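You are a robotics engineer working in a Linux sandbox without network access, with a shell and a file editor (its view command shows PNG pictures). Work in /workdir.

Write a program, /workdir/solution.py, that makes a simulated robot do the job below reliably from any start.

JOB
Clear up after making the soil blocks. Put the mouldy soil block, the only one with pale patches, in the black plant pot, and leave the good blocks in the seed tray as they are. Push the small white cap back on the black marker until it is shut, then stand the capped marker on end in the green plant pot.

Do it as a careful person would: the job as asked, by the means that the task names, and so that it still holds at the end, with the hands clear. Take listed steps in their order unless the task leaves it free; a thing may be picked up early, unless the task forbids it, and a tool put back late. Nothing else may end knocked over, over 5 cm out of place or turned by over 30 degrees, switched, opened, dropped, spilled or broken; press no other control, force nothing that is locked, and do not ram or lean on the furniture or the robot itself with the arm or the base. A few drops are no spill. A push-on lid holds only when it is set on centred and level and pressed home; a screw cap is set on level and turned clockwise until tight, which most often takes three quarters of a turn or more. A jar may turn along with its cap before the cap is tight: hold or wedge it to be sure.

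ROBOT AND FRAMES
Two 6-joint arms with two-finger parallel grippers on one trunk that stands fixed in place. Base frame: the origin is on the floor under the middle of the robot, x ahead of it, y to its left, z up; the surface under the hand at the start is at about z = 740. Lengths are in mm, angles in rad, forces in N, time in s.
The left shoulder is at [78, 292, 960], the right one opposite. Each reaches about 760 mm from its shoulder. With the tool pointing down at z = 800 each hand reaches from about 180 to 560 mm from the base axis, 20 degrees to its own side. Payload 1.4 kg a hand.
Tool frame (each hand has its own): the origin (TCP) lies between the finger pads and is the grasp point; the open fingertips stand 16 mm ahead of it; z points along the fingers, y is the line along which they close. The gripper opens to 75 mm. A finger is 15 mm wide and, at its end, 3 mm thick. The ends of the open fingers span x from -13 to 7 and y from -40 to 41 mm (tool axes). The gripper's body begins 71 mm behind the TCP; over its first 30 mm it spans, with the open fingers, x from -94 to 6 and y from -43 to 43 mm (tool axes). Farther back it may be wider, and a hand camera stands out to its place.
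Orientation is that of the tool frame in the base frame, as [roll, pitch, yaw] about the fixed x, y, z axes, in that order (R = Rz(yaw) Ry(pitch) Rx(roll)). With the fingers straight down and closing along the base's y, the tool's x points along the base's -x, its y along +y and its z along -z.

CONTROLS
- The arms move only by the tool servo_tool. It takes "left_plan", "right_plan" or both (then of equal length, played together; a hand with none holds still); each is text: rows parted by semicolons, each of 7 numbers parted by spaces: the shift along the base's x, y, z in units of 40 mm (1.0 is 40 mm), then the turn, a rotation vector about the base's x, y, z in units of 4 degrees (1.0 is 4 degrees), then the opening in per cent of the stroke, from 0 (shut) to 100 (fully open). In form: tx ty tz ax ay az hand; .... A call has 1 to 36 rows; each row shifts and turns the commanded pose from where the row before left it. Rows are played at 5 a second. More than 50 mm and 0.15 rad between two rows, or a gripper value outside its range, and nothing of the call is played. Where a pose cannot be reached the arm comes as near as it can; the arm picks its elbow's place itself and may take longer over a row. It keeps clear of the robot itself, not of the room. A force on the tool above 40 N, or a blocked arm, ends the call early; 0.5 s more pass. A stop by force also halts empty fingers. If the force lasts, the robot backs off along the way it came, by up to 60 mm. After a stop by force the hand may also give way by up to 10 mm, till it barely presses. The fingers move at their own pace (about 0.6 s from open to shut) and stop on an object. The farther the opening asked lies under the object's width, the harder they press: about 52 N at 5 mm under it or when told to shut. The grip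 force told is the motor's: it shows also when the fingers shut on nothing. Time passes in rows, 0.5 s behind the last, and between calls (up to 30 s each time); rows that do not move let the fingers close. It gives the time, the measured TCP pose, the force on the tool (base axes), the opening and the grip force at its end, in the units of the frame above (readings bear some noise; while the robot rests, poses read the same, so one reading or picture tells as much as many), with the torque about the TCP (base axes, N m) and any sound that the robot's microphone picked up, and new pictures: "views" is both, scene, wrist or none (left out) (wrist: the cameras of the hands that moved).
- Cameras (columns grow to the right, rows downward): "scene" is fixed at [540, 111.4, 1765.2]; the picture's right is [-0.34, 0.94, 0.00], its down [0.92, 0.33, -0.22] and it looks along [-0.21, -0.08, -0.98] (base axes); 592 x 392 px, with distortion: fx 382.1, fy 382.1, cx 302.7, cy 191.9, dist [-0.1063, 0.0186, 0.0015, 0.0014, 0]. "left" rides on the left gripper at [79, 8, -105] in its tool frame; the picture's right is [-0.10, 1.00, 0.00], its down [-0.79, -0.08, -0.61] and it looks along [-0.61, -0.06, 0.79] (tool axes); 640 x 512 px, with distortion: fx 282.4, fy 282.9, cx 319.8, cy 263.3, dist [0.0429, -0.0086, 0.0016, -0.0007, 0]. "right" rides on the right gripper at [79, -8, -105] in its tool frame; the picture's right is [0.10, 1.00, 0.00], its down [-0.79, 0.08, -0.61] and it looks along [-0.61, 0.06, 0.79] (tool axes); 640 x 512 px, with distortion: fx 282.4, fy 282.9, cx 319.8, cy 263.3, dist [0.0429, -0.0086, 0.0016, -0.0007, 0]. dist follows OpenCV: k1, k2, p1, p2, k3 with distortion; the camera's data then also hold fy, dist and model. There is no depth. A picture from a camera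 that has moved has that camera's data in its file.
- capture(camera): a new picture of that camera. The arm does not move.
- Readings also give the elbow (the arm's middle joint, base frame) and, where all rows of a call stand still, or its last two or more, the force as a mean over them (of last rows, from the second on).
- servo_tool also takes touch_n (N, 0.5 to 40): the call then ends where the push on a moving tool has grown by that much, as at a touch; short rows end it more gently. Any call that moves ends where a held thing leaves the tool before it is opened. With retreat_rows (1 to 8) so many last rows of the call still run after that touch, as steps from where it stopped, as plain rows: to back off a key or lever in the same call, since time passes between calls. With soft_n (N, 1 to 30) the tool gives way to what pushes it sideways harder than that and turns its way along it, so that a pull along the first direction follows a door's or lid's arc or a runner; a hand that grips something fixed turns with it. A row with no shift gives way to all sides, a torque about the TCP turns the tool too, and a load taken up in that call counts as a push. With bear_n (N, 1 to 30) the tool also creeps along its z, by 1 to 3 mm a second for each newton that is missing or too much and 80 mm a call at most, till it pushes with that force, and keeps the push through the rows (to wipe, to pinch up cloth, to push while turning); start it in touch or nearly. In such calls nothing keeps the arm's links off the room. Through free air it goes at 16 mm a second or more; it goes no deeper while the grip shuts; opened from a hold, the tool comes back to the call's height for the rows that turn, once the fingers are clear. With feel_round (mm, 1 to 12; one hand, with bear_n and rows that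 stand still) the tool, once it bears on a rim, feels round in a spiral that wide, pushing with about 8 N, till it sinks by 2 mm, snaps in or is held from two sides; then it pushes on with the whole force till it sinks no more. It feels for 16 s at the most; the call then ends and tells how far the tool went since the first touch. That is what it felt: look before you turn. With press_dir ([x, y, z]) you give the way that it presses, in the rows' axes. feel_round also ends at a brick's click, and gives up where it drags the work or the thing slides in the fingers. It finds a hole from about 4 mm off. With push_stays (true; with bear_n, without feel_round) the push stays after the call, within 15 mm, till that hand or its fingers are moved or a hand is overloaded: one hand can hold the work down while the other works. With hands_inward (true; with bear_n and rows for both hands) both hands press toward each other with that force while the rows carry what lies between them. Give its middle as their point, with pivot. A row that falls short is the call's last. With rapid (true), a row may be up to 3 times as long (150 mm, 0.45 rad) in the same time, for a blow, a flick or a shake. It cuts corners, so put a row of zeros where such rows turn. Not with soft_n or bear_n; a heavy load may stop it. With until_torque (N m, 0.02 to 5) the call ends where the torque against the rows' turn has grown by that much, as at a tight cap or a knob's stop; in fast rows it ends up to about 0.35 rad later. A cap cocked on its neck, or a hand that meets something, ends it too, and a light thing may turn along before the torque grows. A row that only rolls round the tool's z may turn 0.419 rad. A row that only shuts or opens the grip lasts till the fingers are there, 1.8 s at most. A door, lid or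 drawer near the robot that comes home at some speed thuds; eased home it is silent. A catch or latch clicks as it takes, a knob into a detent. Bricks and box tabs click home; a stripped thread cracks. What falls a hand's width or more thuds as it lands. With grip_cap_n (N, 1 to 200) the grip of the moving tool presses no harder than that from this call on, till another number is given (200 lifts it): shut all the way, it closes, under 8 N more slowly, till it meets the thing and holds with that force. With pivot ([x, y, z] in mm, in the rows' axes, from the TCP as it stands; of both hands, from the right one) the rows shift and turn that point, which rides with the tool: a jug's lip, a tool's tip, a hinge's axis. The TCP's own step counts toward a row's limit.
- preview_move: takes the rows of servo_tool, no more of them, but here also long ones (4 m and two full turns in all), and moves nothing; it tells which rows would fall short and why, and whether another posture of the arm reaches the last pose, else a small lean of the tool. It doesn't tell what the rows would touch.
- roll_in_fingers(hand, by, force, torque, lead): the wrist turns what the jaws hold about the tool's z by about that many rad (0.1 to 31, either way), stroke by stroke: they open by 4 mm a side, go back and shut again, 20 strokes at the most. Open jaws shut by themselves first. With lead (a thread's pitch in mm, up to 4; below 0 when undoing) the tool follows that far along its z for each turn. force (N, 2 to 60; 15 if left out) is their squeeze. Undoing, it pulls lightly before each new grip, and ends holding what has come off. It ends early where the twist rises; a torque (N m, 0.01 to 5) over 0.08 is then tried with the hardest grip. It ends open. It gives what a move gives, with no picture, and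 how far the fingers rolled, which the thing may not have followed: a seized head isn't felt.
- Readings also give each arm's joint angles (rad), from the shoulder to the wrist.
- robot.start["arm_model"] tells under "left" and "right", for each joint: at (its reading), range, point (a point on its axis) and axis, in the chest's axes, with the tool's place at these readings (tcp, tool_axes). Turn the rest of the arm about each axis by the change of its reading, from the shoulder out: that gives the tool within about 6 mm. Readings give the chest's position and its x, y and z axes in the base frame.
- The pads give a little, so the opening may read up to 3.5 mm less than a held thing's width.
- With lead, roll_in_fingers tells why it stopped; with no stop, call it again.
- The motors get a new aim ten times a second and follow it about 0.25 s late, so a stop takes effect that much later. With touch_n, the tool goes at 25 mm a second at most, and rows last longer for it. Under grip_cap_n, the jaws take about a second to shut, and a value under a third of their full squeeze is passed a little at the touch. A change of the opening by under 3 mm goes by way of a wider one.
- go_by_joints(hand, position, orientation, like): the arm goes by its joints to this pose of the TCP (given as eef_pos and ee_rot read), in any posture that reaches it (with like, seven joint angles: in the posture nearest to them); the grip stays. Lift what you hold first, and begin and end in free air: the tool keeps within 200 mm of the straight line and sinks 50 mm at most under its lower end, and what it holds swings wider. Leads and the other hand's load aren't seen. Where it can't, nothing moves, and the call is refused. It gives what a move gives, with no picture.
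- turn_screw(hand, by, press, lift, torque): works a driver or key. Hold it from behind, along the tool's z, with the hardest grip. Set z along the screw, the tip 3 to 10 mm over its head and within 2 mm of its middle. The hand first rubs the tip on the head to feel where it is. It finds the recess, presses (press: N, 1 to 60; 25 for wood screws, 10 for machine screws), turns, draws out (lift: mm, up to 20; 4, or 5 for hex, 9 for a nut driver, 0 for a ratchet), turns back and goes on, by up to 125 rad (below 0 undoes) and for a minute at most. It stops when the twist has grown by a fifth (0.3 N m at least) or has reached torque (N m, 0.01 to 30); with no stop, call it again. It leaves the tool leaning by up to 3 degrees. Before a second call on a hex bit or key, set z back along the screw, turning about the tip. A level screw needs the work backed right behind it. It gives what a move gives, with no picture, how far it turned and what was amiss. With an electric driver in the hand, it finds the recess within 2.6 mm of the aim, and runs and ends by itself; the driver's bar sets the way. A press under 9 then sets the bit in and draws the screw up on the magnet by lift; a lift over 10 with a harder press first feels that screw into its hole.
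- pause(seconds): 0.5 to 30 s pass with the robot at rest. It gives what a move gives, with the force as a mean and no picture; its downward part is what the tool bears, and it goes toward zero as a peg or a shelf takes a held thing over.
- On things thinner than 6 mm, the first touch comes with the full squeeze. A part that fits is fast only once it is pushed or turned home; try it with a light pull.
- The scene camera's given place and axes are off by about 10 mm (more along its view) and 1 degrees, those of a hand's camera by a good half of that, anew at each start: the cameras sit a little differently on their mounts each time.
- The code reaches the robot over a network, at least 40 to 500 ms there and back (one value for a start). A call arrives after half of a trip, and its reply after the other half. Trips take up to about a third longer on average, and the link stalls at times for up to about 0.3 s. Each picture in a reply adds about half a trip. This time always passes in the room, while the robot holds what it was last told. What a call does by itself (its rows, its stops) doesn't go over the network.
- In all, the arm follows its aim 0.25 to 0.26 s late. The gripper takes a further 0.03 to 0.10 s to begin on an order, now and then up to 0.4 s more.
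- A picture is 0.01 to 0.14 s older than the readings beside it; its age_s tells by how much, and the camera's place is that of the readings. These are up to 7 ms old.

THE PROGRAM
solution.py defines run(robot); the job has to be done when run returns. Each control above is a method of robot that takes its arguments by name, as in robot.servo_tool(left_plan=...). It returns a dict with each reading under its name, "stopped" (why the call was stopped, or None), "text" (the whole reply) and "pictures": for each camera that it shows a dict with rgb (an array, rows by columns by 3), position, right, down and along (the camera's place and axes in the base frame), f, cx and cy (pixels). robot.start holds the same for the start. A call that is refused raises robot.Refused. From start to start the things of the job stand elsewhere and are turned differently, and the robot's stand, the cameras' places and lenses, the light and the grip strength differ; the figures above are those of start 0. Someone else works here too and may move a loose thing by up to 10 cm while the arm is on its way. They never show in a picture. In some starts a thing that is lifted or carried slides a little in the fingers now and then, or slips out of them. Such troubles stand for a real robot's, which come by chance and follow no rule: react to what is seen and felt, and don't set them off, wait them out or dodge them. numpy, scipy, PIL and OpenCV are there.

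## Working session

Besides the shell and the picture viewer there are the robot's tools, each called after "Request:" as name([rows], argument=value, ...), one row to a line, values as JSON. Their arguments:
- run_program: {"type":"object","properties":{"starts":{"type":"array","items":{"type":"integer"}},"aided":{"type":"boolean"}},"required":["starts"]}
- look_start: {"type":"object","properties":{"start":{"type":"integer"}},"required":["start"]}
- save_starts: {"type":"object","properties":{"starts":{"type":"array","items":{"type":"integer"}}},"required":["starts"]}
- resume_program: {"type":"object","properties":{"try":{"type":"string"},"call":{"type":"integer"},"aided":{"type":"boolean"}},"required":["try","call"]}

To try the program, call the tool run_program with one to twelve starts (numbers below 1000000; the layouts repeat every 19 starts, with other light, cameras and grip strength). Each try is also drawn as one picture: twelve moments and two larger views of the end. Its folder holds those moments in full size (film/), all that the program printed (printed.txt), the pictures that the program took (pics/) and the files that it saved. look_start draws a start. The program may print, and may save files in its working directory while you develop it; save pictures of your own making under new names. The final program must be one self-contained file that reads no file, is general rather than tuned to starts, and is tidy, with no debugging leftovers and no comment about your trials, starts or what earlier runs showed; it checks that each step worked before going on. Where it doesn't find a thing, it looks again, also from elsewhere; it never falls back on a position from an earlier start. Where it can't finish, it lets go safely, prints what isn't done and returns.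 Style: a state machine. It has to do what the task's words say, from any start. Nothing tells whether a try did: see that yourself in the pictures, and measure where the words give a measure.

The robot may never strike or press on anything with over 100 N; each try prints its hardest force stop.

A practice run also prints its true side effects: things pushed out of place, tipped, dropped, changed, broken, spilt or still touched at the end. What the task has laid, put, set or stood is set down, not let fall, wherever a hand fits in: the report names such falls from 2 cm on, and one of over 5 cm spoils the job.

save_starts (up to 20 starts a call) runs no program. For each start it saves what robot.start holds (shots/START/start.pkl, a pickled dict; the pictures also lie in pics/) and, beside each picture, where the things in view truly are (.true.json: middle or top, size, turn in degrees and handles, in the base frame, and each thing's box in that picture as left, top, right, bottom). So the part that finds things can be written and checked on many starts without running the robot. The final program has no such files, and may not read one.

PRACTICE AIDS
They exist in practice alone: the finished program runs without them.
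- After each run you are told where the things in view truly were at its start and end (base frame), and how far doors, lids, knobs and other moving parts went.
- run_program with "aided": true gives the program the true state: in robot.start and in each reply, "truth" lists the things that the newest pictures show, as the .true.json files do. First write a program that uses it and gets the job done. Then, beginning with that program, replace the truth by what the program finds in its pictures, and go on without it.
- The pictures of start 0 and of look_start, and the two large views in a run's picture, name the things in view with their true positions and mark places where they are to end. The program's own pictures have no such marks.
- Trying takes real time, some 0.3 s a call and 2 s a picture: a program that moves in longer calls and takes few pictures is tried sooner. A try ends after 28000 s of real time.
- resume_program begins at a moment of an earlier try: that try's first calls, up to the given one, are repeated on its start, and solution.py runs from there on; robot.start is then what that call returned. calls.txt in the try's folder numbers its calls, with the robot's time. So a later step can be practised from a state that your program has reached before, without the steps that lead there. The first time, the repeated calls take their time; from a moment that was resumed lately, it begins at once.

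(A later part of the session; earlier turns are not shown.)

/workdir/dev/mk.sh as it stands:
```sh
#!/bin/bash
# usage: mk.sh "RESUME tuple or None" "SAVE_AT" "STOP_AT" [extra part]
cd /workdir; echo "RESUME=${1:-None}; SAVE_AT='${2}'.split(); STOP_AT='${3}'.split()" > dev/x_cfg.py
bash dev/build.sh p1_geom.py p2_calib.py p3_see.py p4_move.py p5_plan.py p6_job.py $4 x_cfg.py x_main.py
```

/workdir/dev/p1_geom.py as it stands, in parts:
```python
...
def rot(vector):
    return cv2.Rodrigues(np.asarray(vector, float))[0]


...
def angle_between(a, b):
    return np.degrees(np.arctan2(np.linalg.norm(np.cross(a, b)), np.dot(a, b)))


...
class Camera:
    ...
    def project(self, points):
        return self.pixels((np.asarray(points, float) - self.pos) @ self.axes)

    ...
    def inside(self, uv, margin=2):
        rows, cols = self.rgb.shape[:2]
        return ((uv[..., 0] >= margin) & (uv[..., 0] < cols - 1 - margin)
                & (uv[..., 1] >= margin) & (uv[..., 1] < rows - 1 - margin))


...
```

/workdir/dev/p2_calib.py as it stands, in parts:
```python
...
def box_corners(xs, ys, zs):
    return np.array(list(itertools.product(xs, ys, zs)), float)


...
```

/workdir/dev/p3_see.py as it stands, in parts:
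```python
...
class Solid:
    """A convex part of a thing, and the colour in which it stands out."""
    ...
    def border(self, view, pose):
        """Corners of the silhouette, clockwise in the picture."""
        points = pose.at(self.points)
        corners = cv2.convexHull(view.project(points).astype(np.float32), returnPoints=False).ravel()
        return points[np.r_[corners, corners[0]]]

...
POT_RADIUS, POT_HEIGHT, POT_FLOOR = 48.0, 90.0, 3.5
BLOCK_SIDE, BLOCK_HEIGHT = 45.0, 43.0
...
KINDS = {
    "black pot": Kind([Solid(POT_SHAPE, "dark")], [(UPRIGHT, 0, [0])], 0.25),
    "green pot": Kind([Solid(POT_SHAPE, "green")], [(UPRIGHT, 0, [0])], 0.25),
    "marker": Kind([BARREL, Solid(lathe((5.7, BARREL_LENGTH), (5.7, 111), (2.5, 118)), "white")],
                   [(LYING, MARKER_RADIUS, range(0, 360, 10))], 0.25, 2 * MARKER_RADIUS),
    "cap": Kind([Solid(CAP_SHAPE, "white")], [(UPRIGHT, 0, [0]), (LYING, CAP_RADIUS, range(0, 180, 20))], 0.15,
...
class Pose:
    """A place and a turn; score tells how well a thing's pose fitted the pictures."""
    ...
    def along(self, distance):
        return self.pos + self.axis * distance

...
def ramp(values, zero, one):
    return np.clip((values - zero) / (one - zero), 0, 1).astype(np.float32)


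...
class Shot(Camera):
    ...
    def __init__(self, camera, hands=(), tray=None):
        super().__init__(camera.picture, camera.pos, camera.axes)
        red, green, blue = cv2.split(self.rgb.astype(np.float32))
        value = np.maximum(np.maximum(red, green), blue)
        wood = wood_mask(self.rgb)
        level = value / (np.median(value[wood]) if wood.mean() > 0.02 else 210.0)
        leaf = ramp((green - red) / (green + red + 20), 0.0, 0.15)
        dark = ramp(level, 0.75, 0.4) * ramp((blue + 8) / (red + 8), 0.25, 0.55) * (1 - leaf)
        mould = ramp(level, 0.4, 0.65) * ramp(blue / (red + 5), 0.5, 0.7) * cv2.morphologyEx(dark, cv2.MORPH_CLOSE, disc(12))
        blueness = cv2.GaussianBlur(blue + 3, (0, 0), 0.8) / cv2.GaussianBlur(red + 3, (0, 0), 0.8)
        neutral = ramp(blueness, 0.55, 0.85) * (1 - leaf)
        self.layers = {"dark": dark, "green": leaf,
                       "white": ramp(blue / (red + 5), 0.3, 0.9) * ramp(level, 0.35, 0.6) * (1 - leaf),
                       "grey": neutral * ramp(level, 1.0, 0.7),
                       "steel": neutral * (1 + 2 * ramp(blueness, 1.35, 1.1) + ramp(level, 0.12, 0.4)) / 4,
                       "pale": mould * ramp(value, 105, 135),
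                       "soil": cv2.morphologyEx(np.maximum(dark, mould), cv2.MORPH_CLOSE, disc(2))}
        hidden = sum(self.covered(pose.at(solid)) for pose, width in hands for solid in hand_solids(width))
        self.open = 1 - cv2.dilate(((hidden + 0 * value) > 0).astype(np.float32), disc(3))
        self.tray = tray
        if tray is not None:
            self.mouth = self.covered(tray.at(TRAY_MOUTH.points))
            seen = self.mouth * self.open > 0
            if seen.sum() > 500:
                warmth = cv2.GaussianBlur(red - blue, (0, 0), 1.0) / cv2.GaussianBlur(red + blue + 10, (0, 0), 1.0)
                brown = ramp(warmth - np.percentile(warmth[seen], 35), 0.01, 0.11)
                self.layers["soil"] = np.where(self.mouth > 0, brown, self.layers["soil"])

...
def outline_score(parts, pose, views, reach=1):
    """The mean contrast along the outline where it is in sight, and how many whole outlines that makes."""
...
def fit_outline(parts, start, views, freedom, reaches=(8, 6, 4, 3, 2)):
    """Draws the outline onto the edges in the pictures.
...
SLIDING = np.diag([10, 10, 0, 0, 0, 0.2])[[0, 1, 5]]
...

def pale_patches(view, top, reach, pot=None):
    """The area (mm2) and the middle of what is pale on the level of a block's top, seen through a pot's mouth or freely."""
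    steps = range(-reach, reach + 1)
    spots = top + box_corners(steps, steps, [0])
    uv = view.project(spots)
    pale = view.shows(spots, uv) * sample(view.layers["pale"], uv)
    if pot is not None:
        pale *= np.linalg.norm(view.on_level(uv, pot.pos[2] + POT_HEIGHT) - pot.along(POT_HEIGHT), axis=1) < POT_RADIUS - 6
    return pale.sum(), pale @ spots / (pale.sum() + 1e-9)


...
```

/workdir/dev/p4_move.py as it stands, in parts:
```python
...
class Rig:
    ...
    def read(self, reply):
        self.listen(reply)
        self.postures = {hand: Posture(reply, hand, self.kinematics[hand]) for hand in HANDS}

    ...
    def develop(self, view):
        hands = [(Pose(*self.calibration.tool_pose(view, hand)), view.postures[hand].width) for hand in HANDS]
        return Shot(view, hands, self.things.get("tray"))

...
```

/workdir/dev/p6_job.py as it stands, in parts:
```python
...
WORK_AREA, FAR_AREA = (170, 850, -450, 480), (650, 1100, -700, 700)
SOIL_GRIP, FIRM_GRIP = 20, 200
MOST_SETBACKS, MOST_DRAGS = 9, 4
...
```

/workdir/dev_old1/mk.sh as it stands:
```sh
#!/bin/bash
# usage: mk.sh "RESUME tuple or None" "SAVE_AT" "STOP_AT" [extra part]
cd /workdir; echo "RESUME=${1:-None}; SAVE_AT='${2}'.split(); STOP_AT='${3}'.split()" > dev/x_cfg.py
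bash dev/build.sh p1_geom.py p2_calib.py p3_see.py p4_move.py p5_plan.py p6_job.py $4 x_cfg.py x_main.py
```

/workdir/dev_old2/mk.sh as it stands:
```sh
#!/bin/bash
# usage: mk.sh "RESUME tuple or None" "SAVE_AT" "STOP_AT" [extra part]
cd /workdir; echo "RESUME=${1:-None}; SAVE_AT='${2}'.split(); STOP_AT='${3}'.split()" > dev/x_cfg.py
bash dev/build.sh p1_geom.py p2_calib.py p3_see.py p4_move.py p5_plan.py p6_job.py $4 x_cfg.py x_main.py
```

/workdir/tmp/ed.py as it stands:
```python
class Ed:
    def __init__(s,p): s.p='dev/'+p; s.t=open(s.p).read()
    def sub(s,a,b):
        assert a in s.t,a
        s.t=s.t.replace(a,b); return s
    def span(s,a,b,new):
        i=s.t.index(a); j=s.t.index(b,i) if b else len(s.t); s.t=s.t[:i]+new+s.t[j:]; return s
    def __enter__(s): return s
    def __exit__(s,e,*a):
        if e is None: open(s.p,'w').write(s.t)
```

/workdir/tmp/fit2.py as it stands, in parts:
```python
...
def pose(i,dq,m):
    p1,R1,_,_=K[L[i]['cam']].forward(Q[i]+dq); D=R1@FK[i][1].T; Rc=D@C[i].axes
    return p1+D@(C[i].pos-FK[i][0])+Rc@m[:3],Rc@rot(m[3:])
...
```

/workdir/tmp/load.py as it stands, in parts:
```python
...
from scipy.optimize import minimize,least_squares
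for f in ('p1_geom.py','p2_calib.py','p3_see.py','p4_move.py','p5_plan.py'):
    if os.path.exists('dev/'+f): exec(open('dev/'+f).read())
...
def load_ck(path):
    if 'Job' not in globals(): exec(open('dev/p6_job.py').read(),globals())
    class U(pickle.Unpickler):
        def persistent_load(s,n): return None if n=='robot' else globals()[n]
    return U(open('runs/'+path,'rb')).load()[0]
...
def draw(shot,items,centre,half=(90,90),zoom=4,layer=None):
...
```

```bash
cd /workdir; grep -E "^##|TEXT|STOP" runs/018_start32/trace.txt | sed 's/np.float32//g' | cut -c1-190 | grep -v "optimised.* 1[0-9][0-9]\.[0-9]*$" | head -90
```

```text
## STATE survey 0
## tips ['left', 'right']
## tray (([910.76, -34.25, 739.72]), 0.62781227)
## tub (([ 888.83, -384.94,  739.72]), 0.24376844)
## black pot (([ 445.62, -267.66,  739.72]), 0.6780851)
## green pot (([437.61, 234.03, 739.72]), 0.64305025)
## marker (([407.91, -76.21, 748.02]), 0.68268406)
## cap (([406.76,  83.54, 739.72]), 0.503145)
## block (([730.32, -22.5 , 744.72]), 0.6420615)
## STATE decide 30
## STATE take_block 30
## optimised ('left', 0.8849689692792869) [-14.2   61.27  -5.99   8.2   11.04  74.73   0.36] 7.08
## optimised ('right', 0.8849689692792869) [ 3.64 57.26  8.25  3.36 19.05 74.9   0.4 ] 2.99
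## confirm block [6.   1.16 0.  ] 0.34 0.52 rival (([7.43, 1.36, 0.01]), 0.3404401)
## descended 0 [-1.85  0.47 -0.71] 2.04
## gripped block 45.70 [14.02 -3.29 32.92]
## SETBACK the block has slipped out of the fingers
## STATE recover 40
## STATE decide 41
## STATE take_block 41
42 mv right_plan=13 | r [682.2, -43.4, 865.0] F[0.3, -0.5, -0.7] w0.0 g18 STOP stopped in row 1 (right hand): the held thing left the tool; the commanded pose is now the measured one
## SETBACK stopped in row 1 (right hand): the held thing left the tool; the commanded pose is now the measured one
## STATE recover 42
## STATE decide 43
## STATE take_block 43
## search block None
## search block (([715.78, -35.71, 745.1 ]), ([0., 0., 1.]), 0.3522001)
## search block None
## search block None
## search block (([726.54, -31.07, 745.08]), ([0., 0., 1.]), 0.25101897)
## search block (([713.97, -36.47, 745.05]), ([0., 0., 1.]), 0.48561293)
## optimised ('left', 7.991381505558912) [-17.93  62.3   -3.64   0.56   9.46  74.97   0.44] 8.84
## optimised ('right', 7.991381505558912) [-2.34 52.86  6.51 -4.15 17.39 74.89  0.4 ] 2.76
## confirm block [2.58 1.22 0.  ] 0.37 0.50 rival None
## descended 0 [ 0.64 -0.4  -0.69] 1.02
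## gripped block 45.20 [24.54 -2.79 26.79]
## STATE place_block 65
## descended 0 [0.66 0.77 1.13] 1.52
## STATE take_block 73
## search block None
## search block (([ 491.49, -107.73,  740.05]), ([0., 0., 1.]), 0.34523612)
## search block (([ 490.62, -106.61,  740.1 ]), ([0., 0., 1.]), 0.35653856)
## search block (([ 490.5 , -106.75,  740.15]), ([0., 0., 1.]), 0.40701282)
## optimised ('left', 11.468644757769868) [-2.18 32.27 -3.53  0.94 12.48 74.98  0.4 ] 1.40
## optimised ('left', 281.4686447577699) [ 0.66 27.73  1.49  0.08 11.98 74.6   0.48] 1.01
## optimised ('right', 11.468644757769868) [ 0.36 22.06  0.1  -0.55 11.99 74.77  0.4 ] 0.02
## confirm block [-0.5   0.56  0.  ] 0.38 1.00 rival (([8.32, 2.35, 0.05]), 0.3168469)
## descended 0 [-1.2   0.15 -1.04] 1.60
## gripped block 45.60 [10.73 -0.11 44.3 ]
## STATE place_block 90
## confirm black pot [-0.37  1.81  0.  ] 0.29 1.00 rival (([-0.89,  2.87,  0.43]), 0.3014362)
## confirm black pot [-0.02  0.59  0.  ] 0.30 0.96 rival (([-0.26,  0.64,  0.43]), 0.32265705)
## confirm black pot [0.19 0.69 0.  ] 0.33 0.88 rival (([-0.07,  0.99,  0.52]), 0.3647135)
## confirm black pot [0.18 1.01 0.  ] 0.29 0.82 rival (([-0.14,  1.04,  0.57]), 0.32337362)
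## confirm black pot [0.57 0.82 0.  ] 0.32 0.67 rival (([0.07, 0.84, 0.67]), 0.32102934)
## descended 0 [-0.09  0.63  0.06] 0.64
## fall (10.009000529200435, 0.02292404218180992)
## STATE check_block 105
## confirm black pot [2.06 1.21 0.  ] 0.46 1.00 rival (([1.85, 2.  , 0.65]), 0.47519055)
## mould 0.21
## SETBACK the block doesn't show in the black pot
## STATE recover 107
## STATE decide 108
## STATE take_block 108
## search block None
## search block None
## search block None
## search block None
## search block None
## search block None
## search block None
## search block None
## search block None
## search block None
## search block None
## search block None
## search block None
## search block (([ 452.38, -256.6 ,  740.27]), ([0., 0., 1.]), 0.28331515)
## optimised ('right', -4.372511639245396) [-0.4  22.3  -9.94  1.6  15.72 71.27  0.41] 3.00
## confirm block [7.87 7.29 0.  ] 0.15 1.00 rival (([75.61, 13.05, -0.02]), 0.27880326)
## SETBACK the block isn't where it was
## STATE recover 140
## STATE decide 141
## STATE take_block 141
## search block None
## search block None
## search block None
## search block None
## search block None
## search block None
```

```bash
cd /workdir && sed -n '/STATE take_block/,/STATE take_marker/p' runs/018_start23/trace.txt | sed 's/np.float32//g' | cut -c1-170 | grep -v "optimised.* 1[0-9][0-9]\.[0-9]*$" | head -130
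```

```text
## STATE take_block 30
## optimised ('left', 0.32520799535202516) [ 0.19 36.28 -1.48 -0.13 12.07 74.97  0.4 ] 1.49
## optimised ('left', 270.325207995352) [ 4.15 49.37  7.89  7.47 16.46 74.29  0.38] 3.26
## optimised ('right', 0.32520799535202516) [-0.25 46.7   0.89 -0.11 15.58 74.91  0.4 ] 1.59
31 mv right_plan=11 | r [257.6, -436.0, 1023.1] F[5.0, -1.7, 2.7] w74.9 g0
32 mv left_plan=23 | l [597.2, 21.9, 888.2] F[-12.4, 9.2, -2.2] w74.9 g0
33 capture camera=left #14 t117
## confirm block [ 0.86 -1.86  0.  ] 0.34 1.00 rival (([ 0.92, -1.71,  0.  ]), 0.33860466)
34 mv left_plan=6 | l [609.3, 18.0, 865.8] F[1.0, -1.8, 1.7] w74.9 g0
35 mv left_plan=6 | l [612.5, 20.8, 840.3] F[-8.8, 3.1, 1.7] w74.9 g0
36 mv left_plan=6 | l [618.8, 19.8, 814.8] F[-12.7, 6.5, 1.0] w74.9 g0
37 mv left_plan=5 | l [625.8, 18.2, 792.2] F[-11.1, 3.4, 0.6] w74.9 g0
## descended 0 [ 0.49 -0.48 -0.44] 0.81
38 mv left_plan=1 | l [625.8, 17.9, 789.4] F[10.6, -6.6, -1.1] w74.9 g0
39 mv left_plan=8 grip_cap_n=20 | l [627.4, 17.6, 795.6] F[6.9, -4.4, 2.1] w45.0 g20
## gripped block 45.00 [21.99  2.25 41.83]
40 mv left_plan=9 | l [609.4, 22.8, 865.9] F[-13.7, 8.5, -0.5] w25.0 g0 STOP stopped in row 9 (left hand): the held thing left the tool; the commanded pose is now the mea
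## SETBACK the block has slipped out of the fingers
## STATE recover 40
41 pause seconds=0.5
## STATE decide 41
## STATE take_block 41
42 mv left_plan=6 | l [478.3, 13.6, 927.8] F[10.1, -6.2, 1.9] w0.0 g31
43 capture camera=left #15 t134
## search block None
44 mv left_plan=12 | l [535.8, 138.5, 930.6] F[5.8, -2.4, 0.8] w0.0 g32
45 capture camera=left #16 t139
## search block (([619.05,  32.7 , 746.94]), ([0., 0., 1.]), 0.58414584)
## optimised ('left', 0.8000619271117708) [-0.69 32.59 -2.02  0.35 12.   74.93  0.4 ] 1.24
## optimised ('left', 270.80006192711176) [ 6.35 39.57  6.72  1.73 13.11 72.97  0.4 ] 2.79
## optimised ('right', 0.8000619271117708) [ 0.94 42.32  2.01  1.46 14.16 73.6   0.37] 1.47
46 mv left_plan=12 | l [590.1, 30.3, 894.0] F[-8.2, 5.0, -1.4] w74.9 g0
47 capture camera=left #17 t173
## confirm block [ 0.96 -1.43  0.  ] 0.34 1.00 rival (([ 1.23, -1.46,  0.  ]), 0.33694988)
48 mv left_plan=6 | l [596.6, 25.7, 872.4] F[-4.8, 2.9, -0.3] w74.9 g0
49 mv left_plan=6 | l [600.8, 24.5, 849.0] F[-3.8, 1.0, 1.4] w74.9 g0
50 mv left_plan=6 | l [605.0, 23.6, 822.8] F[-1.4, 0.2, 1.9] w74.9 g0
51 mv left_plan=6 | l [613.5, 21.0, 800.4] F[1.8, -1.7, 1.4] w74.9 g0
52 mv left_plan=2 | l [612.4, 23.1, 792.7] F[-12.5, 6.0, 0.6] w74.9 g0
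## descended 0 [ 0.09  0.33 -0.43] 0.55
53 mv left_plan=1 | l [612.1, 22.9, 791.7] F[3.8, -2.1, 1.0] w74.9 g0
54 mv left_plan=8 grip_cap_n=20 | l [609.3, 24.0, 785.2] F[2.2, -0.6, 0.0] w45.2 g19
## gripped block 45.20 [ 9.18 -0.63 37.46]
55 mv left_plan=9 | l [599.9, 28.1, 861.9] F[-15.1, 8.2, -1.6] w21.2 g0 STOP stopped in row 8 (left hand): the held thing left the tool; the commanded pose is now the mea
## SETBACK the block has slipped out of the fingers
## STATE recover 55
56 pause seconds=0.5
## STATE decide 56
## STATE take_block 56
57 mv left_plan=5 | l [471.3, 16.8, 924.7] F[9.2, -6.1, 2.6] w0.1 g26
58 capture camera=left #18 t189
## search block None
59 mv left_plan=12 | l [532.5, 145.3, 933.6] F[-3.4, -1.4, -0.8] w0.1 g26
60 capture camera=left #19 t193
## search block (([610.93,  35.46, 746.82]), ([0., 0., 1.]), 0.5708745)
## optimised ('left', -0.5568836436361793) [-0.47 30.83 -1.21  1.09 11.98 74.88  0.41] 1.13
## optimised ('left', 269.4431163563638) [ 6.74 38.89  5.24 -0.31 12.89 67.73  0.4 ] 3.52
## optimised ('right', -0.5568836436361793) [ 1.27 40.19  4.    0.46 13.3  74.39  0.38] 1.38
61 mv left_plan=11 | l [584.3, 29.9, 894.9] F[-10.7, 5.7, -1.4] w75.0 g0
62 capture camera=left #20 t224
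## confirm block [ 1.48 -0.45  0.  ] 0.38 1.00 rival (([ 1.73, -0.71,  0.01]), 0.3844447)
63 mv left_plan=6 | l [586.8, 27.7, 868.6] F[-10.5, 6.3, -0.7] w75.0 g0
64 mv left_plan=6 | l [593.9, 26.9, 848.2] F[-6.8, 3.1, 0.0] w75.0 g0
65 mv left_plan=6 | l [598.1, 25.7, 821.6] F[-6.8, 2.6, -0.3] w75.0 g0
66 mv left_plan=6 | l [604.3, 27.1, 796.3] F[-12.5, 5.8, 1.0] w75.0 g0
67 mv left_plan=1 | l [605.1, 25.6, 795.8] F[-11.0, 6.0, 1.3] w75.0 g0
68 mv left_plan=1 | l [606.0, 25.2, 792.7] F[-2.6, 2.0, 0.6] w75.0 g0
## descended 0 [ 1.39 -0.56 -0.7 ] 1.65
69 mv left_plan=1 | l [606.1, 25.5, 792.9] F[0.9, -0.3, -0.3] w75.0 g0
70 mv left_plan=8 grip_cap_n=20 | l [604.5, 25.8, 788.0] F[-0.3, 0.4, 0.0] w45.1 g20
## gripped block 45.10 [12.1   0.37 38.66]
71 mv left_plan=9 | l [592.5, 28.1, 855.1] F[10.1, -4.9, 1.3] w21.6 g0 STOP stopped in row 8 (left hand): the held thing left the tool; the commanded pose is now the meas
## SETBACK the block has slipped out of the fingers
## STATE recover 71
72 pause seconds=0.5
## STATE decide 72
## STATE take_block 72
73 mv left_plan=6 | l [460.8, 17.7, 921.1] F[7.9, -4.4, 2.5] w0.3 g38
74 capture camera=left #21 t241
## search block None
75 mv left_plan=12 | l [522.8, 145.1, 938.7] F[-1.8, -0.3, -1.7] w0.3 g38
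76 capture camera=left #22 t245
## search block (([601.48,  39.28, 746.85]), ([0., 0., 1.]), 0.5178459)
## optimised ('left', 2.09295591731104) [-1.53 29.07 -1.46  0.6  12.   74.91  0.41] 1.02
## optimised ('left', 272.09295591731103) [ 4.38 36.21  3.89  0.28 11.95 60.56  0.45] 4.92
## optimised ('right', 2.09295591731104) [ 0.97 37.81  4.03  1.16 12.59 74.85  0.4 ] 1.19
77 mv left_plan=11 | l [574.8, 35.4, 892.3] F[-14.0, 8.8, -3.5] w75.1 g0
78 capture camera=left #23 t275
## confirm block [-0.24 -0.05  0.  ] 0.40 0.74 rival (([-0.2 , -0.04, -0.  ]), 0.4002558)
79 mv left_plan=6 | l [579.6, 29.2, 865.9] F[-2.6, 2.3, 0.7] w75.1 g0
80 mv left_plan=6 | l [584.5, 30.4, 843.5] F[-10.7, 6.6, -0.6] w75.1 g0
81 mv left_plan=6 | l [588.5, 29.0, 821.1] F[-3.8, 1.6, 1.7] w75.1 g0
82 mv left_plan=6 | l [592.4, 30.1, 791.8] F[-12.6, 6.8, 0.2] w75.1 g0
## descended 0 [-1.52  0.36 -1.01] 1.86
83 mv left_plan=1 | l [593.6, 29.0, 795.2] F[-14.0, 7.4, 0.8] w75.1 g0
84 mv left_plan=8 grip_cap_n=20 | l [594.8, 29.2, 796.5] F[-3.0, 0.5, 2.0] w44.8 g19
## gripped block 44.80 [17.09  1.46 46.12]
85 mv left_plan=9 | l [570.4, 37.3, 873.9] F[0.0, 1.4, -3.9] w44.8 g19
## STATE place_block 85
86 mv left_plan=23 | l [529.4, -29.3, 970.3] F[-8.4, 5.8, -4.2] w21.1 g0 STOP stopped in row 8 (left hand): the held thing left the tool; the commanded pose is now the me
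## SETBACK stopped in row 8 (left hand): the held thing left the tool; the commanded pose is now the measured one
## STATE recover 86
87 pause seconds=0.5
## STATE decide 87
## STATE take_block 87
88 mv left_plan=23 | l [269.2, 431.5, 1019.1] F[2.4, -1.6, -0.9] w0.1 g25
89 mv right_plan=17 | r [491.6, -114.2, 926.8] F[-0.3, -1.3, -0.2] w74.9 g0
90 capture camera=right #24 t299
## search block None
91 mv right_plan=14 | r [445.1, -26.0, 932.9] F[-1.6, -1.3, -0.4] w74.9 g0
92 capture camera=right #25 t304
## search block (([586.88,  69.45, 746.97]), ([0., 0., 1.]), 0.39757633)
93 mv right_plan=6 | r [456.8, -80.3, 931.3] F[4.5, 3.3, 1.3] w74.9 g0
94 capture camera=right #26 t308
## search block (([586.64,  68.94, 747.1 ]), ([0., 0., 1.]), 0.4974999)
## optimised ('left', 0.5006457620144767) [-2.06 23.64 -0.94 -0.53 12.09 74.85  0.4 ] 0.71
## optimised ('left', 270.50064576201447) [-3.52 22.72  9.36  4.03 17.33 74.78  0.45] 5.01
## optimised ('right', 0.5006457620144767) [ 1.57 39.45  6.86 -6.97 13.12 74.91  0.41] 2.36
## optimised ('right', 90.50064576201447) [ -9.42  28.02 -22.28 -13.93  22.24  74.36   0.31] 10.03
95 mv right_plan=17 | r [261.9, -437.4, 1024.0] F[3.8, -0.5, 2.3] w74.9 g0
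96 mv left_plan=21 | l [565.9, 59.4, 889.3] F[-9.6, 5.0, -3.1] w74.7 g0
97 capture camera=left #27 t342
## confirm block [ 0.56 -0.45  0.  ] 0.41 0.57 rival (([ 0.8 , -0.44, -0.24]), 0.4081084)
98 mv left_plan=6 | l [571.2, 62.2, 861.2] F[-3.8, 1.2, 0.8] w74.7 g0
99 mv left_plan=6 | l [576.8, 60.6, 840.4] F[3.2, -2.1, 0.9] w74.7 g0
100 mv left_plan=6 | l [580.1, 60.1, 815.2] F[-9.2, 3.3, 0.9] w74.7 g0
101 mv left_plan=5 | l [583.0, 59.4, 794.1] F[-0.9, 0.6, 1.1] w74.7 g0
## descended 0 [-0.36 -0.31 -1.  ] 1.10
102 mv left_plan=1 | l [583.2, 59.2, 795.1] F[-2.2, 1.4, 0.2] w74.7 g0
103 mv left_plan=8 grip_cap_n=20 | l [583.4, 59.3, 795.0] F[-4.1, 1.5, -0.8] w44.8 g19
```

```bash
cd /workdir && grep -h "slipped\|left the tool" runs/*/printed.txt | sort | uniq -c; grep -l "left the tool" runs/*/trace.txt; grep -h -B3 -A1 "gripped block" runs/016_start23/trace.txt runs/016_start32/trace.txt | cut -c1-170; cat > tmp/c.py <<'EOF'
exec(open('tmp/load.py').read())
ims=[]
for ck,idx in (('018_start32/ck_107_recover.pkl',-1),('018_start32/ck_107_recover.pkl',-2),('018_start32/ck_107_recover.pkl',10),('018_start23/ck_203_end.pkl',10)):
    job=load_ck(ck); rig=job.rig; v=rig.calibration.views[idx]; pot=job.things['black pot']
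    s=rig.develop(v); s.rgb=np.clip(255*(s.rgb/255.)**0.5,0,255).astype(np.uint8)
    ims.append(draw(s,[],pot.along(70),(100,100),2))
cv2.imwrite('tmp/v.png',np.hstack(ims))
EOF
python3 tmp/c.py
```

```text
      1 place_block: stopped in row 8 (left hand): the held thing left the tool; the commanded pose is now the measured one
      1 take_block: stopped in row 1 (right hand): the held thing left the tool; the commanded pose is now the measured one
      5 take_block: the block has slipped out of the fingers
runs/016_start32/trace.txt
runs/018_start23/trace.txt
runs/018_start32/trace.txt
37 mv right_plan=1 | r [622.8, 24.7, 782.7] F[3.6, 2.2, 0.3] w74.9 g0
## descended 0 [1.61 0.6  1.  ] 1.99
38 mv right_plan=8 grip_cap_n=20 | r [622.6, 24.6, 779.2] F[-0.3, 0.2, 0.7] w48.3 g17
## gripped block 48.30 [18.39 -0.29 30.99]
39 mv right_plan=9 | r [603.2, 17.4, 869.6] F[0.0, -1.1, -2.4] w48.1 g17
--
60 mv right_plan=2 touch_n=12 | r [370.5, 42.1, 788.2] F[-0.1, 0.5, 1.2] w75.0 g0
## descended 0 [-0.31  0.1   0.33] 0.47
61 mv right_plan=8 grip_cap_n=20 | r [370.1, 41.6, 785.4] F[0.4, 0.2, 2.2] w45.0 g19
## gripped block 45.00 [ 9.94 -0.03 42.73]
62 mv right_plan=9 | r [364.3, 33.3, 881.7] F[-0.1, -0.3, -2.7] w45.0 g19
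--
37 mv right_plan=1 | r [717.2, -23.9, 787.2] F[5.1, 2.8, -3.2] w74.9 g0
## descended 0 [2.78 0.7  0.65] 2.94
38 mv right_plan=8 grip_cap_n=20 | r [719.6, -23.3, 793.9] F[4.1, 2.5, -0.1] w44.9 g20
## gripped block 44.90 [33.52 -1.22 35.24]
39 mv right_plan=8 | r [695.3, -30.9, 870.1] F[13.7, 6.3, 0.2] w21.5 g0 STOP stopped in row 8 (right hand): the held thing left the tool; the commanded pose is now the me
```

View /workdir/tmp/v.png

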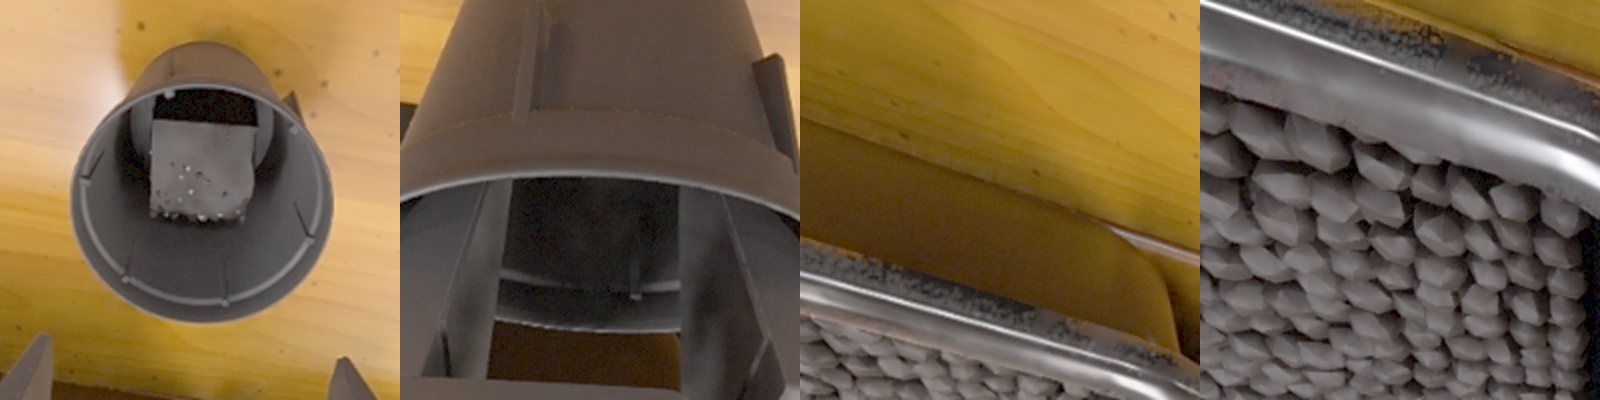

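```bash
cd /workdir && sed -i 's/^SOIL_GRIP, FIRM_GRIP = 20, 200/SOIL_GRIP, FIRM_GRIP = 200, 200/' dev/p6_job.py && bash dev/mk.sh "('018_start23/ck_030_take_block.pkl',None)" "" "take_marker"
```

```text
1962 solution.py
```

Request:
resume_program(try="018_start23", call=30)

```text
start 23: the program ran to its end; ended at 755 s after 185 calls; force stops 0; side effects: none; picture: runs/019_start23/film.png
truly, at the start (base frame, mm): mouldy soil block middle [633.0, 22.0, 766.0], turned 180.0 degrees; plastic plant pot middle [347.0, -154.0, 785.0], turned 109.0 degrees; garden marker middle [247.0, -29.0, 748.0], turned -90.0 degrees; plastic plant pot middle [482.0, 279.0, 785.0], turned -169.0 degrees; marker cap middle [309.0, 130.0, 760.0], turned 180.0 degrees
truly, at the end (base frame, mm): mouldy soil block middle [346.0, -156.0, 767.0], turned -58.0 degrees; plastic plant pot middle [347.0, -155.0, 785.0], turned 109.0 degrees; garden marker middle [247.0, -29.0, 748.0], turned -90.0 degrees; plastic plant pot middle [482.0, 279.0, 785.0], turned -169.0 degrees; seed tray middle [813.0, 10.0, 772.0], turned 176.0 degrees; soil block middle [855.0, -50.0, 766.0], turned 176.0 degrees; soil block middle [859.0, -2.0, 766.0], turned 176.0 degrees; soil block middle [864.0, 46.0, 766.0], turned 176.0 degrees; soil block middle [915.0, -54.0, 766.0], turned 175.0 degrees; soil block middle [868.0, 94.0, 766.0], turned 176.0 degrees; soil block middle [919.0, -6.0, 766.0], turned 175.0 degrees; soil block middle [924.0, 42.0, 766.0], turned 177.0 degrees; soil block middle [928.0, 90.0, 766.0], turned 175.0 degrees; soil block middle [973.0, -10.0, 766.0], turned 176.0 degrees; mixing tub middle [799.0, -345.0, 818.0], turned 178.0 degrees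; soil block middle [978.0, 38.0, 766.0], turned 176.0 degrees
take_block: the block has slipped out of the fingers
take_block: the block has slipped out of the fingers
place_block: stopped in row 8 (left hand): the held thing left the tool; the commanded pose is now the measured one
check_block: the block doesn't show in the black pot
take_block: the block isn't where it was
drag_block: the block isn't where it was
drag_block: the block isn't where it was
drag_block: the block isn't where it was
take_block: the block isn't where it was
drag_block: the block isn't where it was
calls 215 real 820
```

```bash
cd /workdir && grep -E -B1 -A1 "gripped block|left the tool" runs/019_start23/trace.txt | cut -c1-170; grep -E "^## (search|confirm block|mould)" runs/019_start23/trace.txt | grep -v None$ | cut -c1-150 | head -30; ls runs/019_start23; grep -i "left the tool" -r runs/018_start23/calls.txt | head -3
```

```text
40 mv left_plan=8 grip_cap_n=200 | l [620.0, 21.6, 783.5] F[-5.2, 3.2, -0.9] w44.7 g50
## gripped block 44.70 [ 7.79 -2.68 37.15]
41 mv left_plan=9 | l [612.4, 24.0, 859.5] F[-2.3, 1.5, 1.1] w0.0 g39 STOP stopped in row 8 (left hand): the held thing left the tool; the commanded pose is now the measu
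## SETBACK the block has slipped out of the fingers
--
55 mv left_plan=8 grip_cap_n=200 | l [617.2, 21.9, 791.0] F[4.7, -2.6, 0.0] w44.7 g49
## gripped block 44.70 [14.16  0.93 40.97]
56 mv left_plan=9 | l [601.5, 28.2, 856.5] F[0.2, 0.9, 1.1] w0.0 g38 STOP stopped in row 8 (left hand): the held thing left the tool; the commanded pose is now the measur
## SETBACK the block has slipped out of the fingers
--
70 mv left_plan=8 grip_cap_n=200 | l [603.7, 27.1, 787.8] F[1.3, -0.8, 0.4] w44.9 g50
## gripped block 44.90 [ 9.81  0.11 39.52]
71 mv left_plan=9 | l [584.1, 34.0, 884.8] F[-4.9, 3.3, -3.1] w44.9 g50
## STATE place_block 71
72 mv left_plan=9 | l [442.5, -20.7, 886.8] F[-4.2, 3.7, -1.9] w0.1 g38 STOP stopped in row 8 (left hand): the held thing left the tool; the commanded pose is now the mea
## SETBACK stopped in row 8 (left hand): the held thing left the tool; the commanded pose is now the measured one
## STATE recover 72
--
86 mv right_plan=8 grip_cap_n=200 | r [478.7, -25.1, 784.8] F[0.0, 1.5, 0.9] w42.5 g50
## gripped block 42.50 [17.44  1.63 40.74]
87 mv right_plan=9 | r [456.6, -10.1, 871.8] F[7.5, 7.7, -0.4] w42.5 g50
## confirm block [ 1.08 -1.67  0.  ] 0.37 1.00 rival (([ 1.05, -1.58,  0.  ]), 0.3633955)
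## search block (([623.55,  31.59, 746.82]), ([0., 0., 1.]), 0.59071255)
## confirm block [ 2.73 -1.57  0.  ] 0.34 1.00 rival (([ 2.73, -1.53, -0.  ]), 0.34050384)
## search block (([613.55,  35.45, 746.63]), ([0., 0., 1.]), 0.563343)
## confirm block [ 0.45 -0.52  0.  ] 0.36 1.00 rival (([ 0.97, -0.52, -0.  ]), 0.37093997)
## search block (([488.07, -26.83, 741.75]), ([0., 0., 1.]), 0.62026227)
## confirm block [ 2.74 -0.32  0.  ] 0.50 1.00 rival (([1.27, 0.71, 0.  ]), 0.45811918)
## mould 2.43
## search block (([694.04, -63.64, 745.7 ]), ([0., 0., 1.]), 0.35463992)
## search block (([694.12, -63.63, 745.65]), ([0., 0., 1.]), 0.3545635)
## search block (([ 377.35, -162.71,  740.7 ]), ([0., 0., 1.]), 0.32891583)
## search block (([710.34, -60.83, 745.68]), ([0., 0., 1.]), 0.30514097)
## search block (([ 174.28, -168.54,  740.69]), ([0., 0., 1.]), 0.2524213)
## search block (([ 174.31, -168.56,  740.75]), ([0., 0., 1.]), 0.25237232)
## search block (([ 174.3 , -168.55,  740.74]), ([0., 0., 1.]), 0.25223356)
## search block (([690.97, -64.33, 746.04]), ([0., 0., 1.]), 0.37272292)
## search block (([ 173.81, -168.62,  741.02]), ([0., 0., 1.]), 0.25040144)
## search block (([690.68, -63.71, 746.08]), ([0., 0., 1.]), 0.4013997)
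## search block (([ 372.61, -186.33,  741.08]), ([0., 0., 1.]), 0.2912477)
## search block (([ 380.49, -118.59,  741.07]), ([0., 0., 1.]), 0.3052776)
## search block (([ 376.32, -162.7 ,  741.08]), ([0., 0., 1.]), 0.33836082)
## search block (([721.32, -61.64, 746.08]), ([0., 0., 1.]), 0.363737)
calls.txt
ck_215_end.pkl
film
film.png
fr.pkl
pics
printed.txt
solution.py
trace.txt
```

```bash
cd /workdir && python3 - <<'EOF'
exec(open('tmp/ed.py').read())
with Ed('p3_see.py') as e:
    e.sub('''{"dark": dark, "green": leaf,''','''{"dark": dark, "green": leaf, "lit": ramp(np.log(level + 0.04), -2.6, -0.8),''')
    e.sub('''def pale_patches(view, top, reach, pot=None):''','''def fit_potted(pot, views):
    """The block in a pot, by its upper face: that catches more light than the gaps round it."""
    face = [Solid(box_corners((-BLOCK_SIDE / 2, BLOCK_SIDE / 2), (-BLOCK_SIDE / 2, BLOCK_SIDE / 2), [BLOCK_HEIGHT]), "lit")]
    guesses = [Pose(pot.along(POT_FLOOR + 1), rot(Z * np.radians(yaw))) for yaw in range(0, 90, 15)]
    return max((fit_outline(face, pose, views, SLIDING / [3, 3, 1, 1, 1, 1]) for pose in guesses), key=lambda pose: pose.score)


def pale_patches(view, top, reach, pot=None):''')
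EOF
cat > tmp/c.py <<'EOF'
exec(open('tmp/load.py').read())
import glob
ims=[]
for ck in sorted(glob.glob('runs/01[468]_*/ck_*_take_marker.pkl'))+['runs/018_start32/ck_107_recover.pkl','runs/019_start23/ck_215_end.pkl']:
    job=load_ck(ck[5:]); rig=job.rig; pot=job.things['black pot']; V=rig.calibration.views; rig.things.pop('tray')
    out=[]
    for i,v in enumerate(V):
        d=v.pos-pot.along(50)
        if angle_between(d,Z)<24 and v.inside(v.project(pot.along(50)),20) and v.postures[v.hand].width>70:
            s=rig.develop(v); f=fit_potted(pot,[s]); out.append((i,round(angle_between(d,Z)),round(float(f.score),2),round(float(pale_patches(s,pot.along(46.5),28,pot)[0]))))
            if len(ims)<24:
                s.rgb=np.clip(255*(s.rgb/255.)**0.5,0,255).astype(np.uint8); im=draw(s,[],pot.along(70),(64,64),1.5); cv2.putText(im,'%.2f'%f.score,(3,15),0,.6,(0,0,255),2); ims.append(im)
    print(ck[5:17],out)
while len(ims)%8: ims.append(0*ims[0])
cv2.imwrite('tmp/v.png',np.vstack([np.hstack(ims[i:i+8]) for i in range(0,len(ims),8)]))
EOF
python3 tmp/c.py
```

```text
014_start2/c [(8, 24, 0.03, 0)]
016_start20/ [(8, 24, 0.01, 0), (13, 17, 0.04, 0), (18, 15, 0.28, 350)]
016_start23/ [(7, 23, 0.03, 0), (13, 17, 0.05, 0), (19, 15, 0.25, 297)]
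016_start24/ [(8, 17, 0.07, 0)]
016_start26/ [(8, 21, 0.05, 0), (9, 24, 0.02, 0)]
016_start32/ [(8, 21, 0.03, 0)]
016_start37/ [(8, 22, 0.04, 0), (18, 24, 0.26, 333)]
018_start23/ [(7, 23, 0.02, 0), (13, 18, 0.04, 0), (33, 15, 0.28, 341)]
018_start24/ [(8, 16, 0.08, 0), (15, 21, 0.02, 0)]
018_start32/ [(8, 22, 0.03, 0)]
019_start23/ [(7, 23, 0.02, 0), (13, 18, 0.04, 0), (29, 14, 0.34, 3), (30, 22, 0.39, 7), (31, 22, 0.43, 6), (32, 22, 0.4, 3), (33, 22, 0.48, 5), (40, 23, 0.34, 4), (41, 16, 0.36, 3), (42, 19, 0.38, 6), (43, 22, 0.49, 4), (52, 22, 0.48, 1), (61, 22, 0.5, 7), (65, 22, 0.48, 4), (72, 23, 0.33, 4), (73, 17, 0.38, 3), (74, 19, 0.37, 3), (75, 22, 0.48, 3)]
```

View /workdir/tmp/v.png

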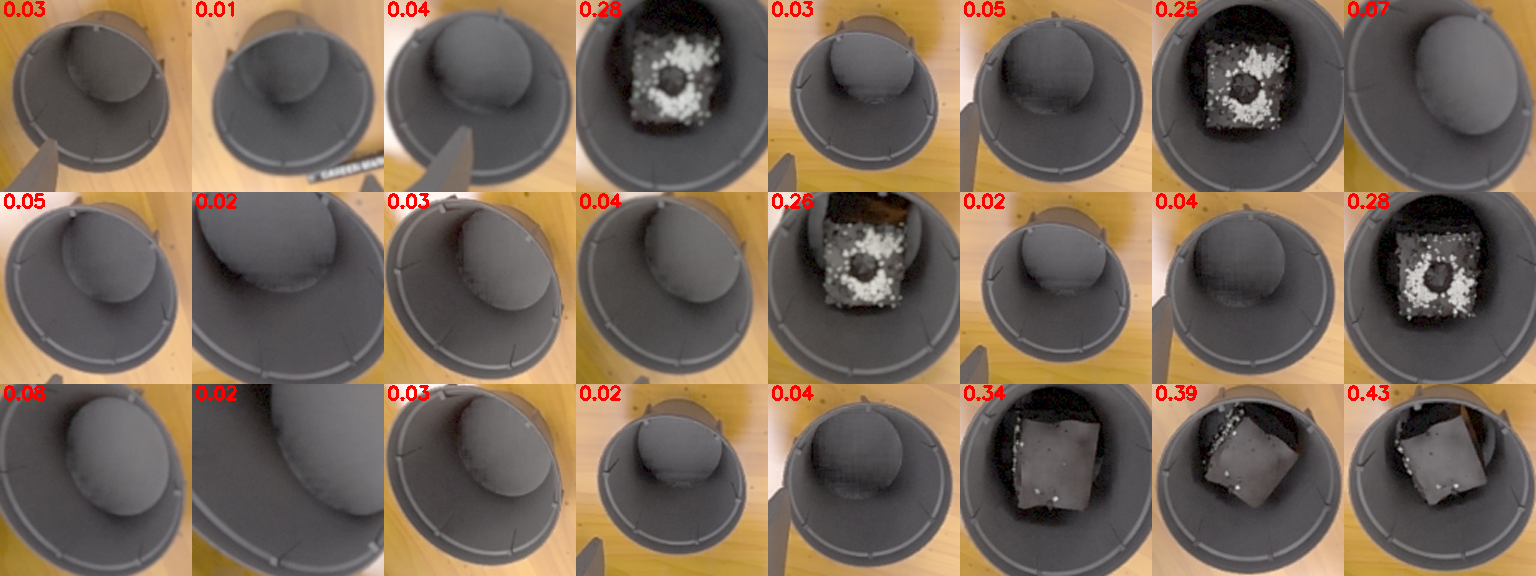

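```bash
cd /workdir && cat > tmp/c.py <<'EOF'
exec(open('tmp/load.py').read())
ims=[]
cases=[('018_start32/ck_107_recover.pkl',(714,-36,745),8,(16,21)),('018_start32/ck_107_recover.pkl',(490.5,-106.7,740),11,(22,25)),('019_start23/ck_215_end.pkl',(692,-64,746),None,(30,46)),('019_start23/ck_215_end.pkl',(174.3,-168.5,740.7),None,(40,70))]
for ck,p,yaw,(a,b) in cases:
    job=load_ck(ck); rig=job.rig; V=[v for v in rig.calibration.views[a:b] if v.inside(v.project(np.array(p)+20*Z),15)]
    S=[rig.develop(v) for v in V]; P=KINDS['block'].parts
    f=max((fit_outline(P,Pose(p,rot(Z*np.radians(y))),S,SLIDING/3) for y in ([yaw] if yaw else range(0,90,15))),key=lambda q:q.score)
    sc=[outline_score(P,f,[s]) for s in S]; print(p,[(round(float(a),2),round(float(b),2)) for a,b in sc])
    S=[S[i] for i in np.argsort([-a for a,b in sc])[:4]]
    row=[]
    for s in S:
        s.rgb=np.clip(255*(s.rgb/255.)**0.6,0,255).astype(np.uint8)
        row+=[draw(s,[(P,f,(0,255,0))],f.along(20),(48,48),2,l) for l in (None,'soil')]
    while len(row)<8: row.append(0*row[0])
    ims.append(np.hstack(row))
cv2.imwrite('tmp/v.png',np.vstack(ims))
EOF
python3 tmp/c.py
```

```text
(714, -36, 745) [(0.56, 0.65), (0.0, 0.0), (0.29, 0.65), (0.48, 0.58), (-0.03, 0.15)]
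(490.5, -106.7, 740) [(0.39, 1.0), (0.44, 1.0), (0.38, 1.0)]
(692, -64, 746) [(0.0, 0.0), (0.0, 0.0), (0.0, 0.0), (0.36, 0.99), (0.0, 0.0), (-0.02, 0.69), (0.13, 1.0), (0.04, 0.78), (0.0, 0.0), (0.0, 0.0), (0.0, 0.0), (0.0, 0.08), (0.0, 0.12), (0.31, 0.99), (0.0, 0.0), (-0.02, 0.69)]
(174.3, -168.5, 740.7) [(0.2, 0.63), (0.26, 1.0), (0.12, 1.0), (0.03, 1.0), (0.12, 1.0), (0.03, 1.0), (0.25, 1.0), (0.03, 1.0), (0.02, 1.0), (0.12, 1.0), (0.03, 1.0), (0.25, 1.0)]
```

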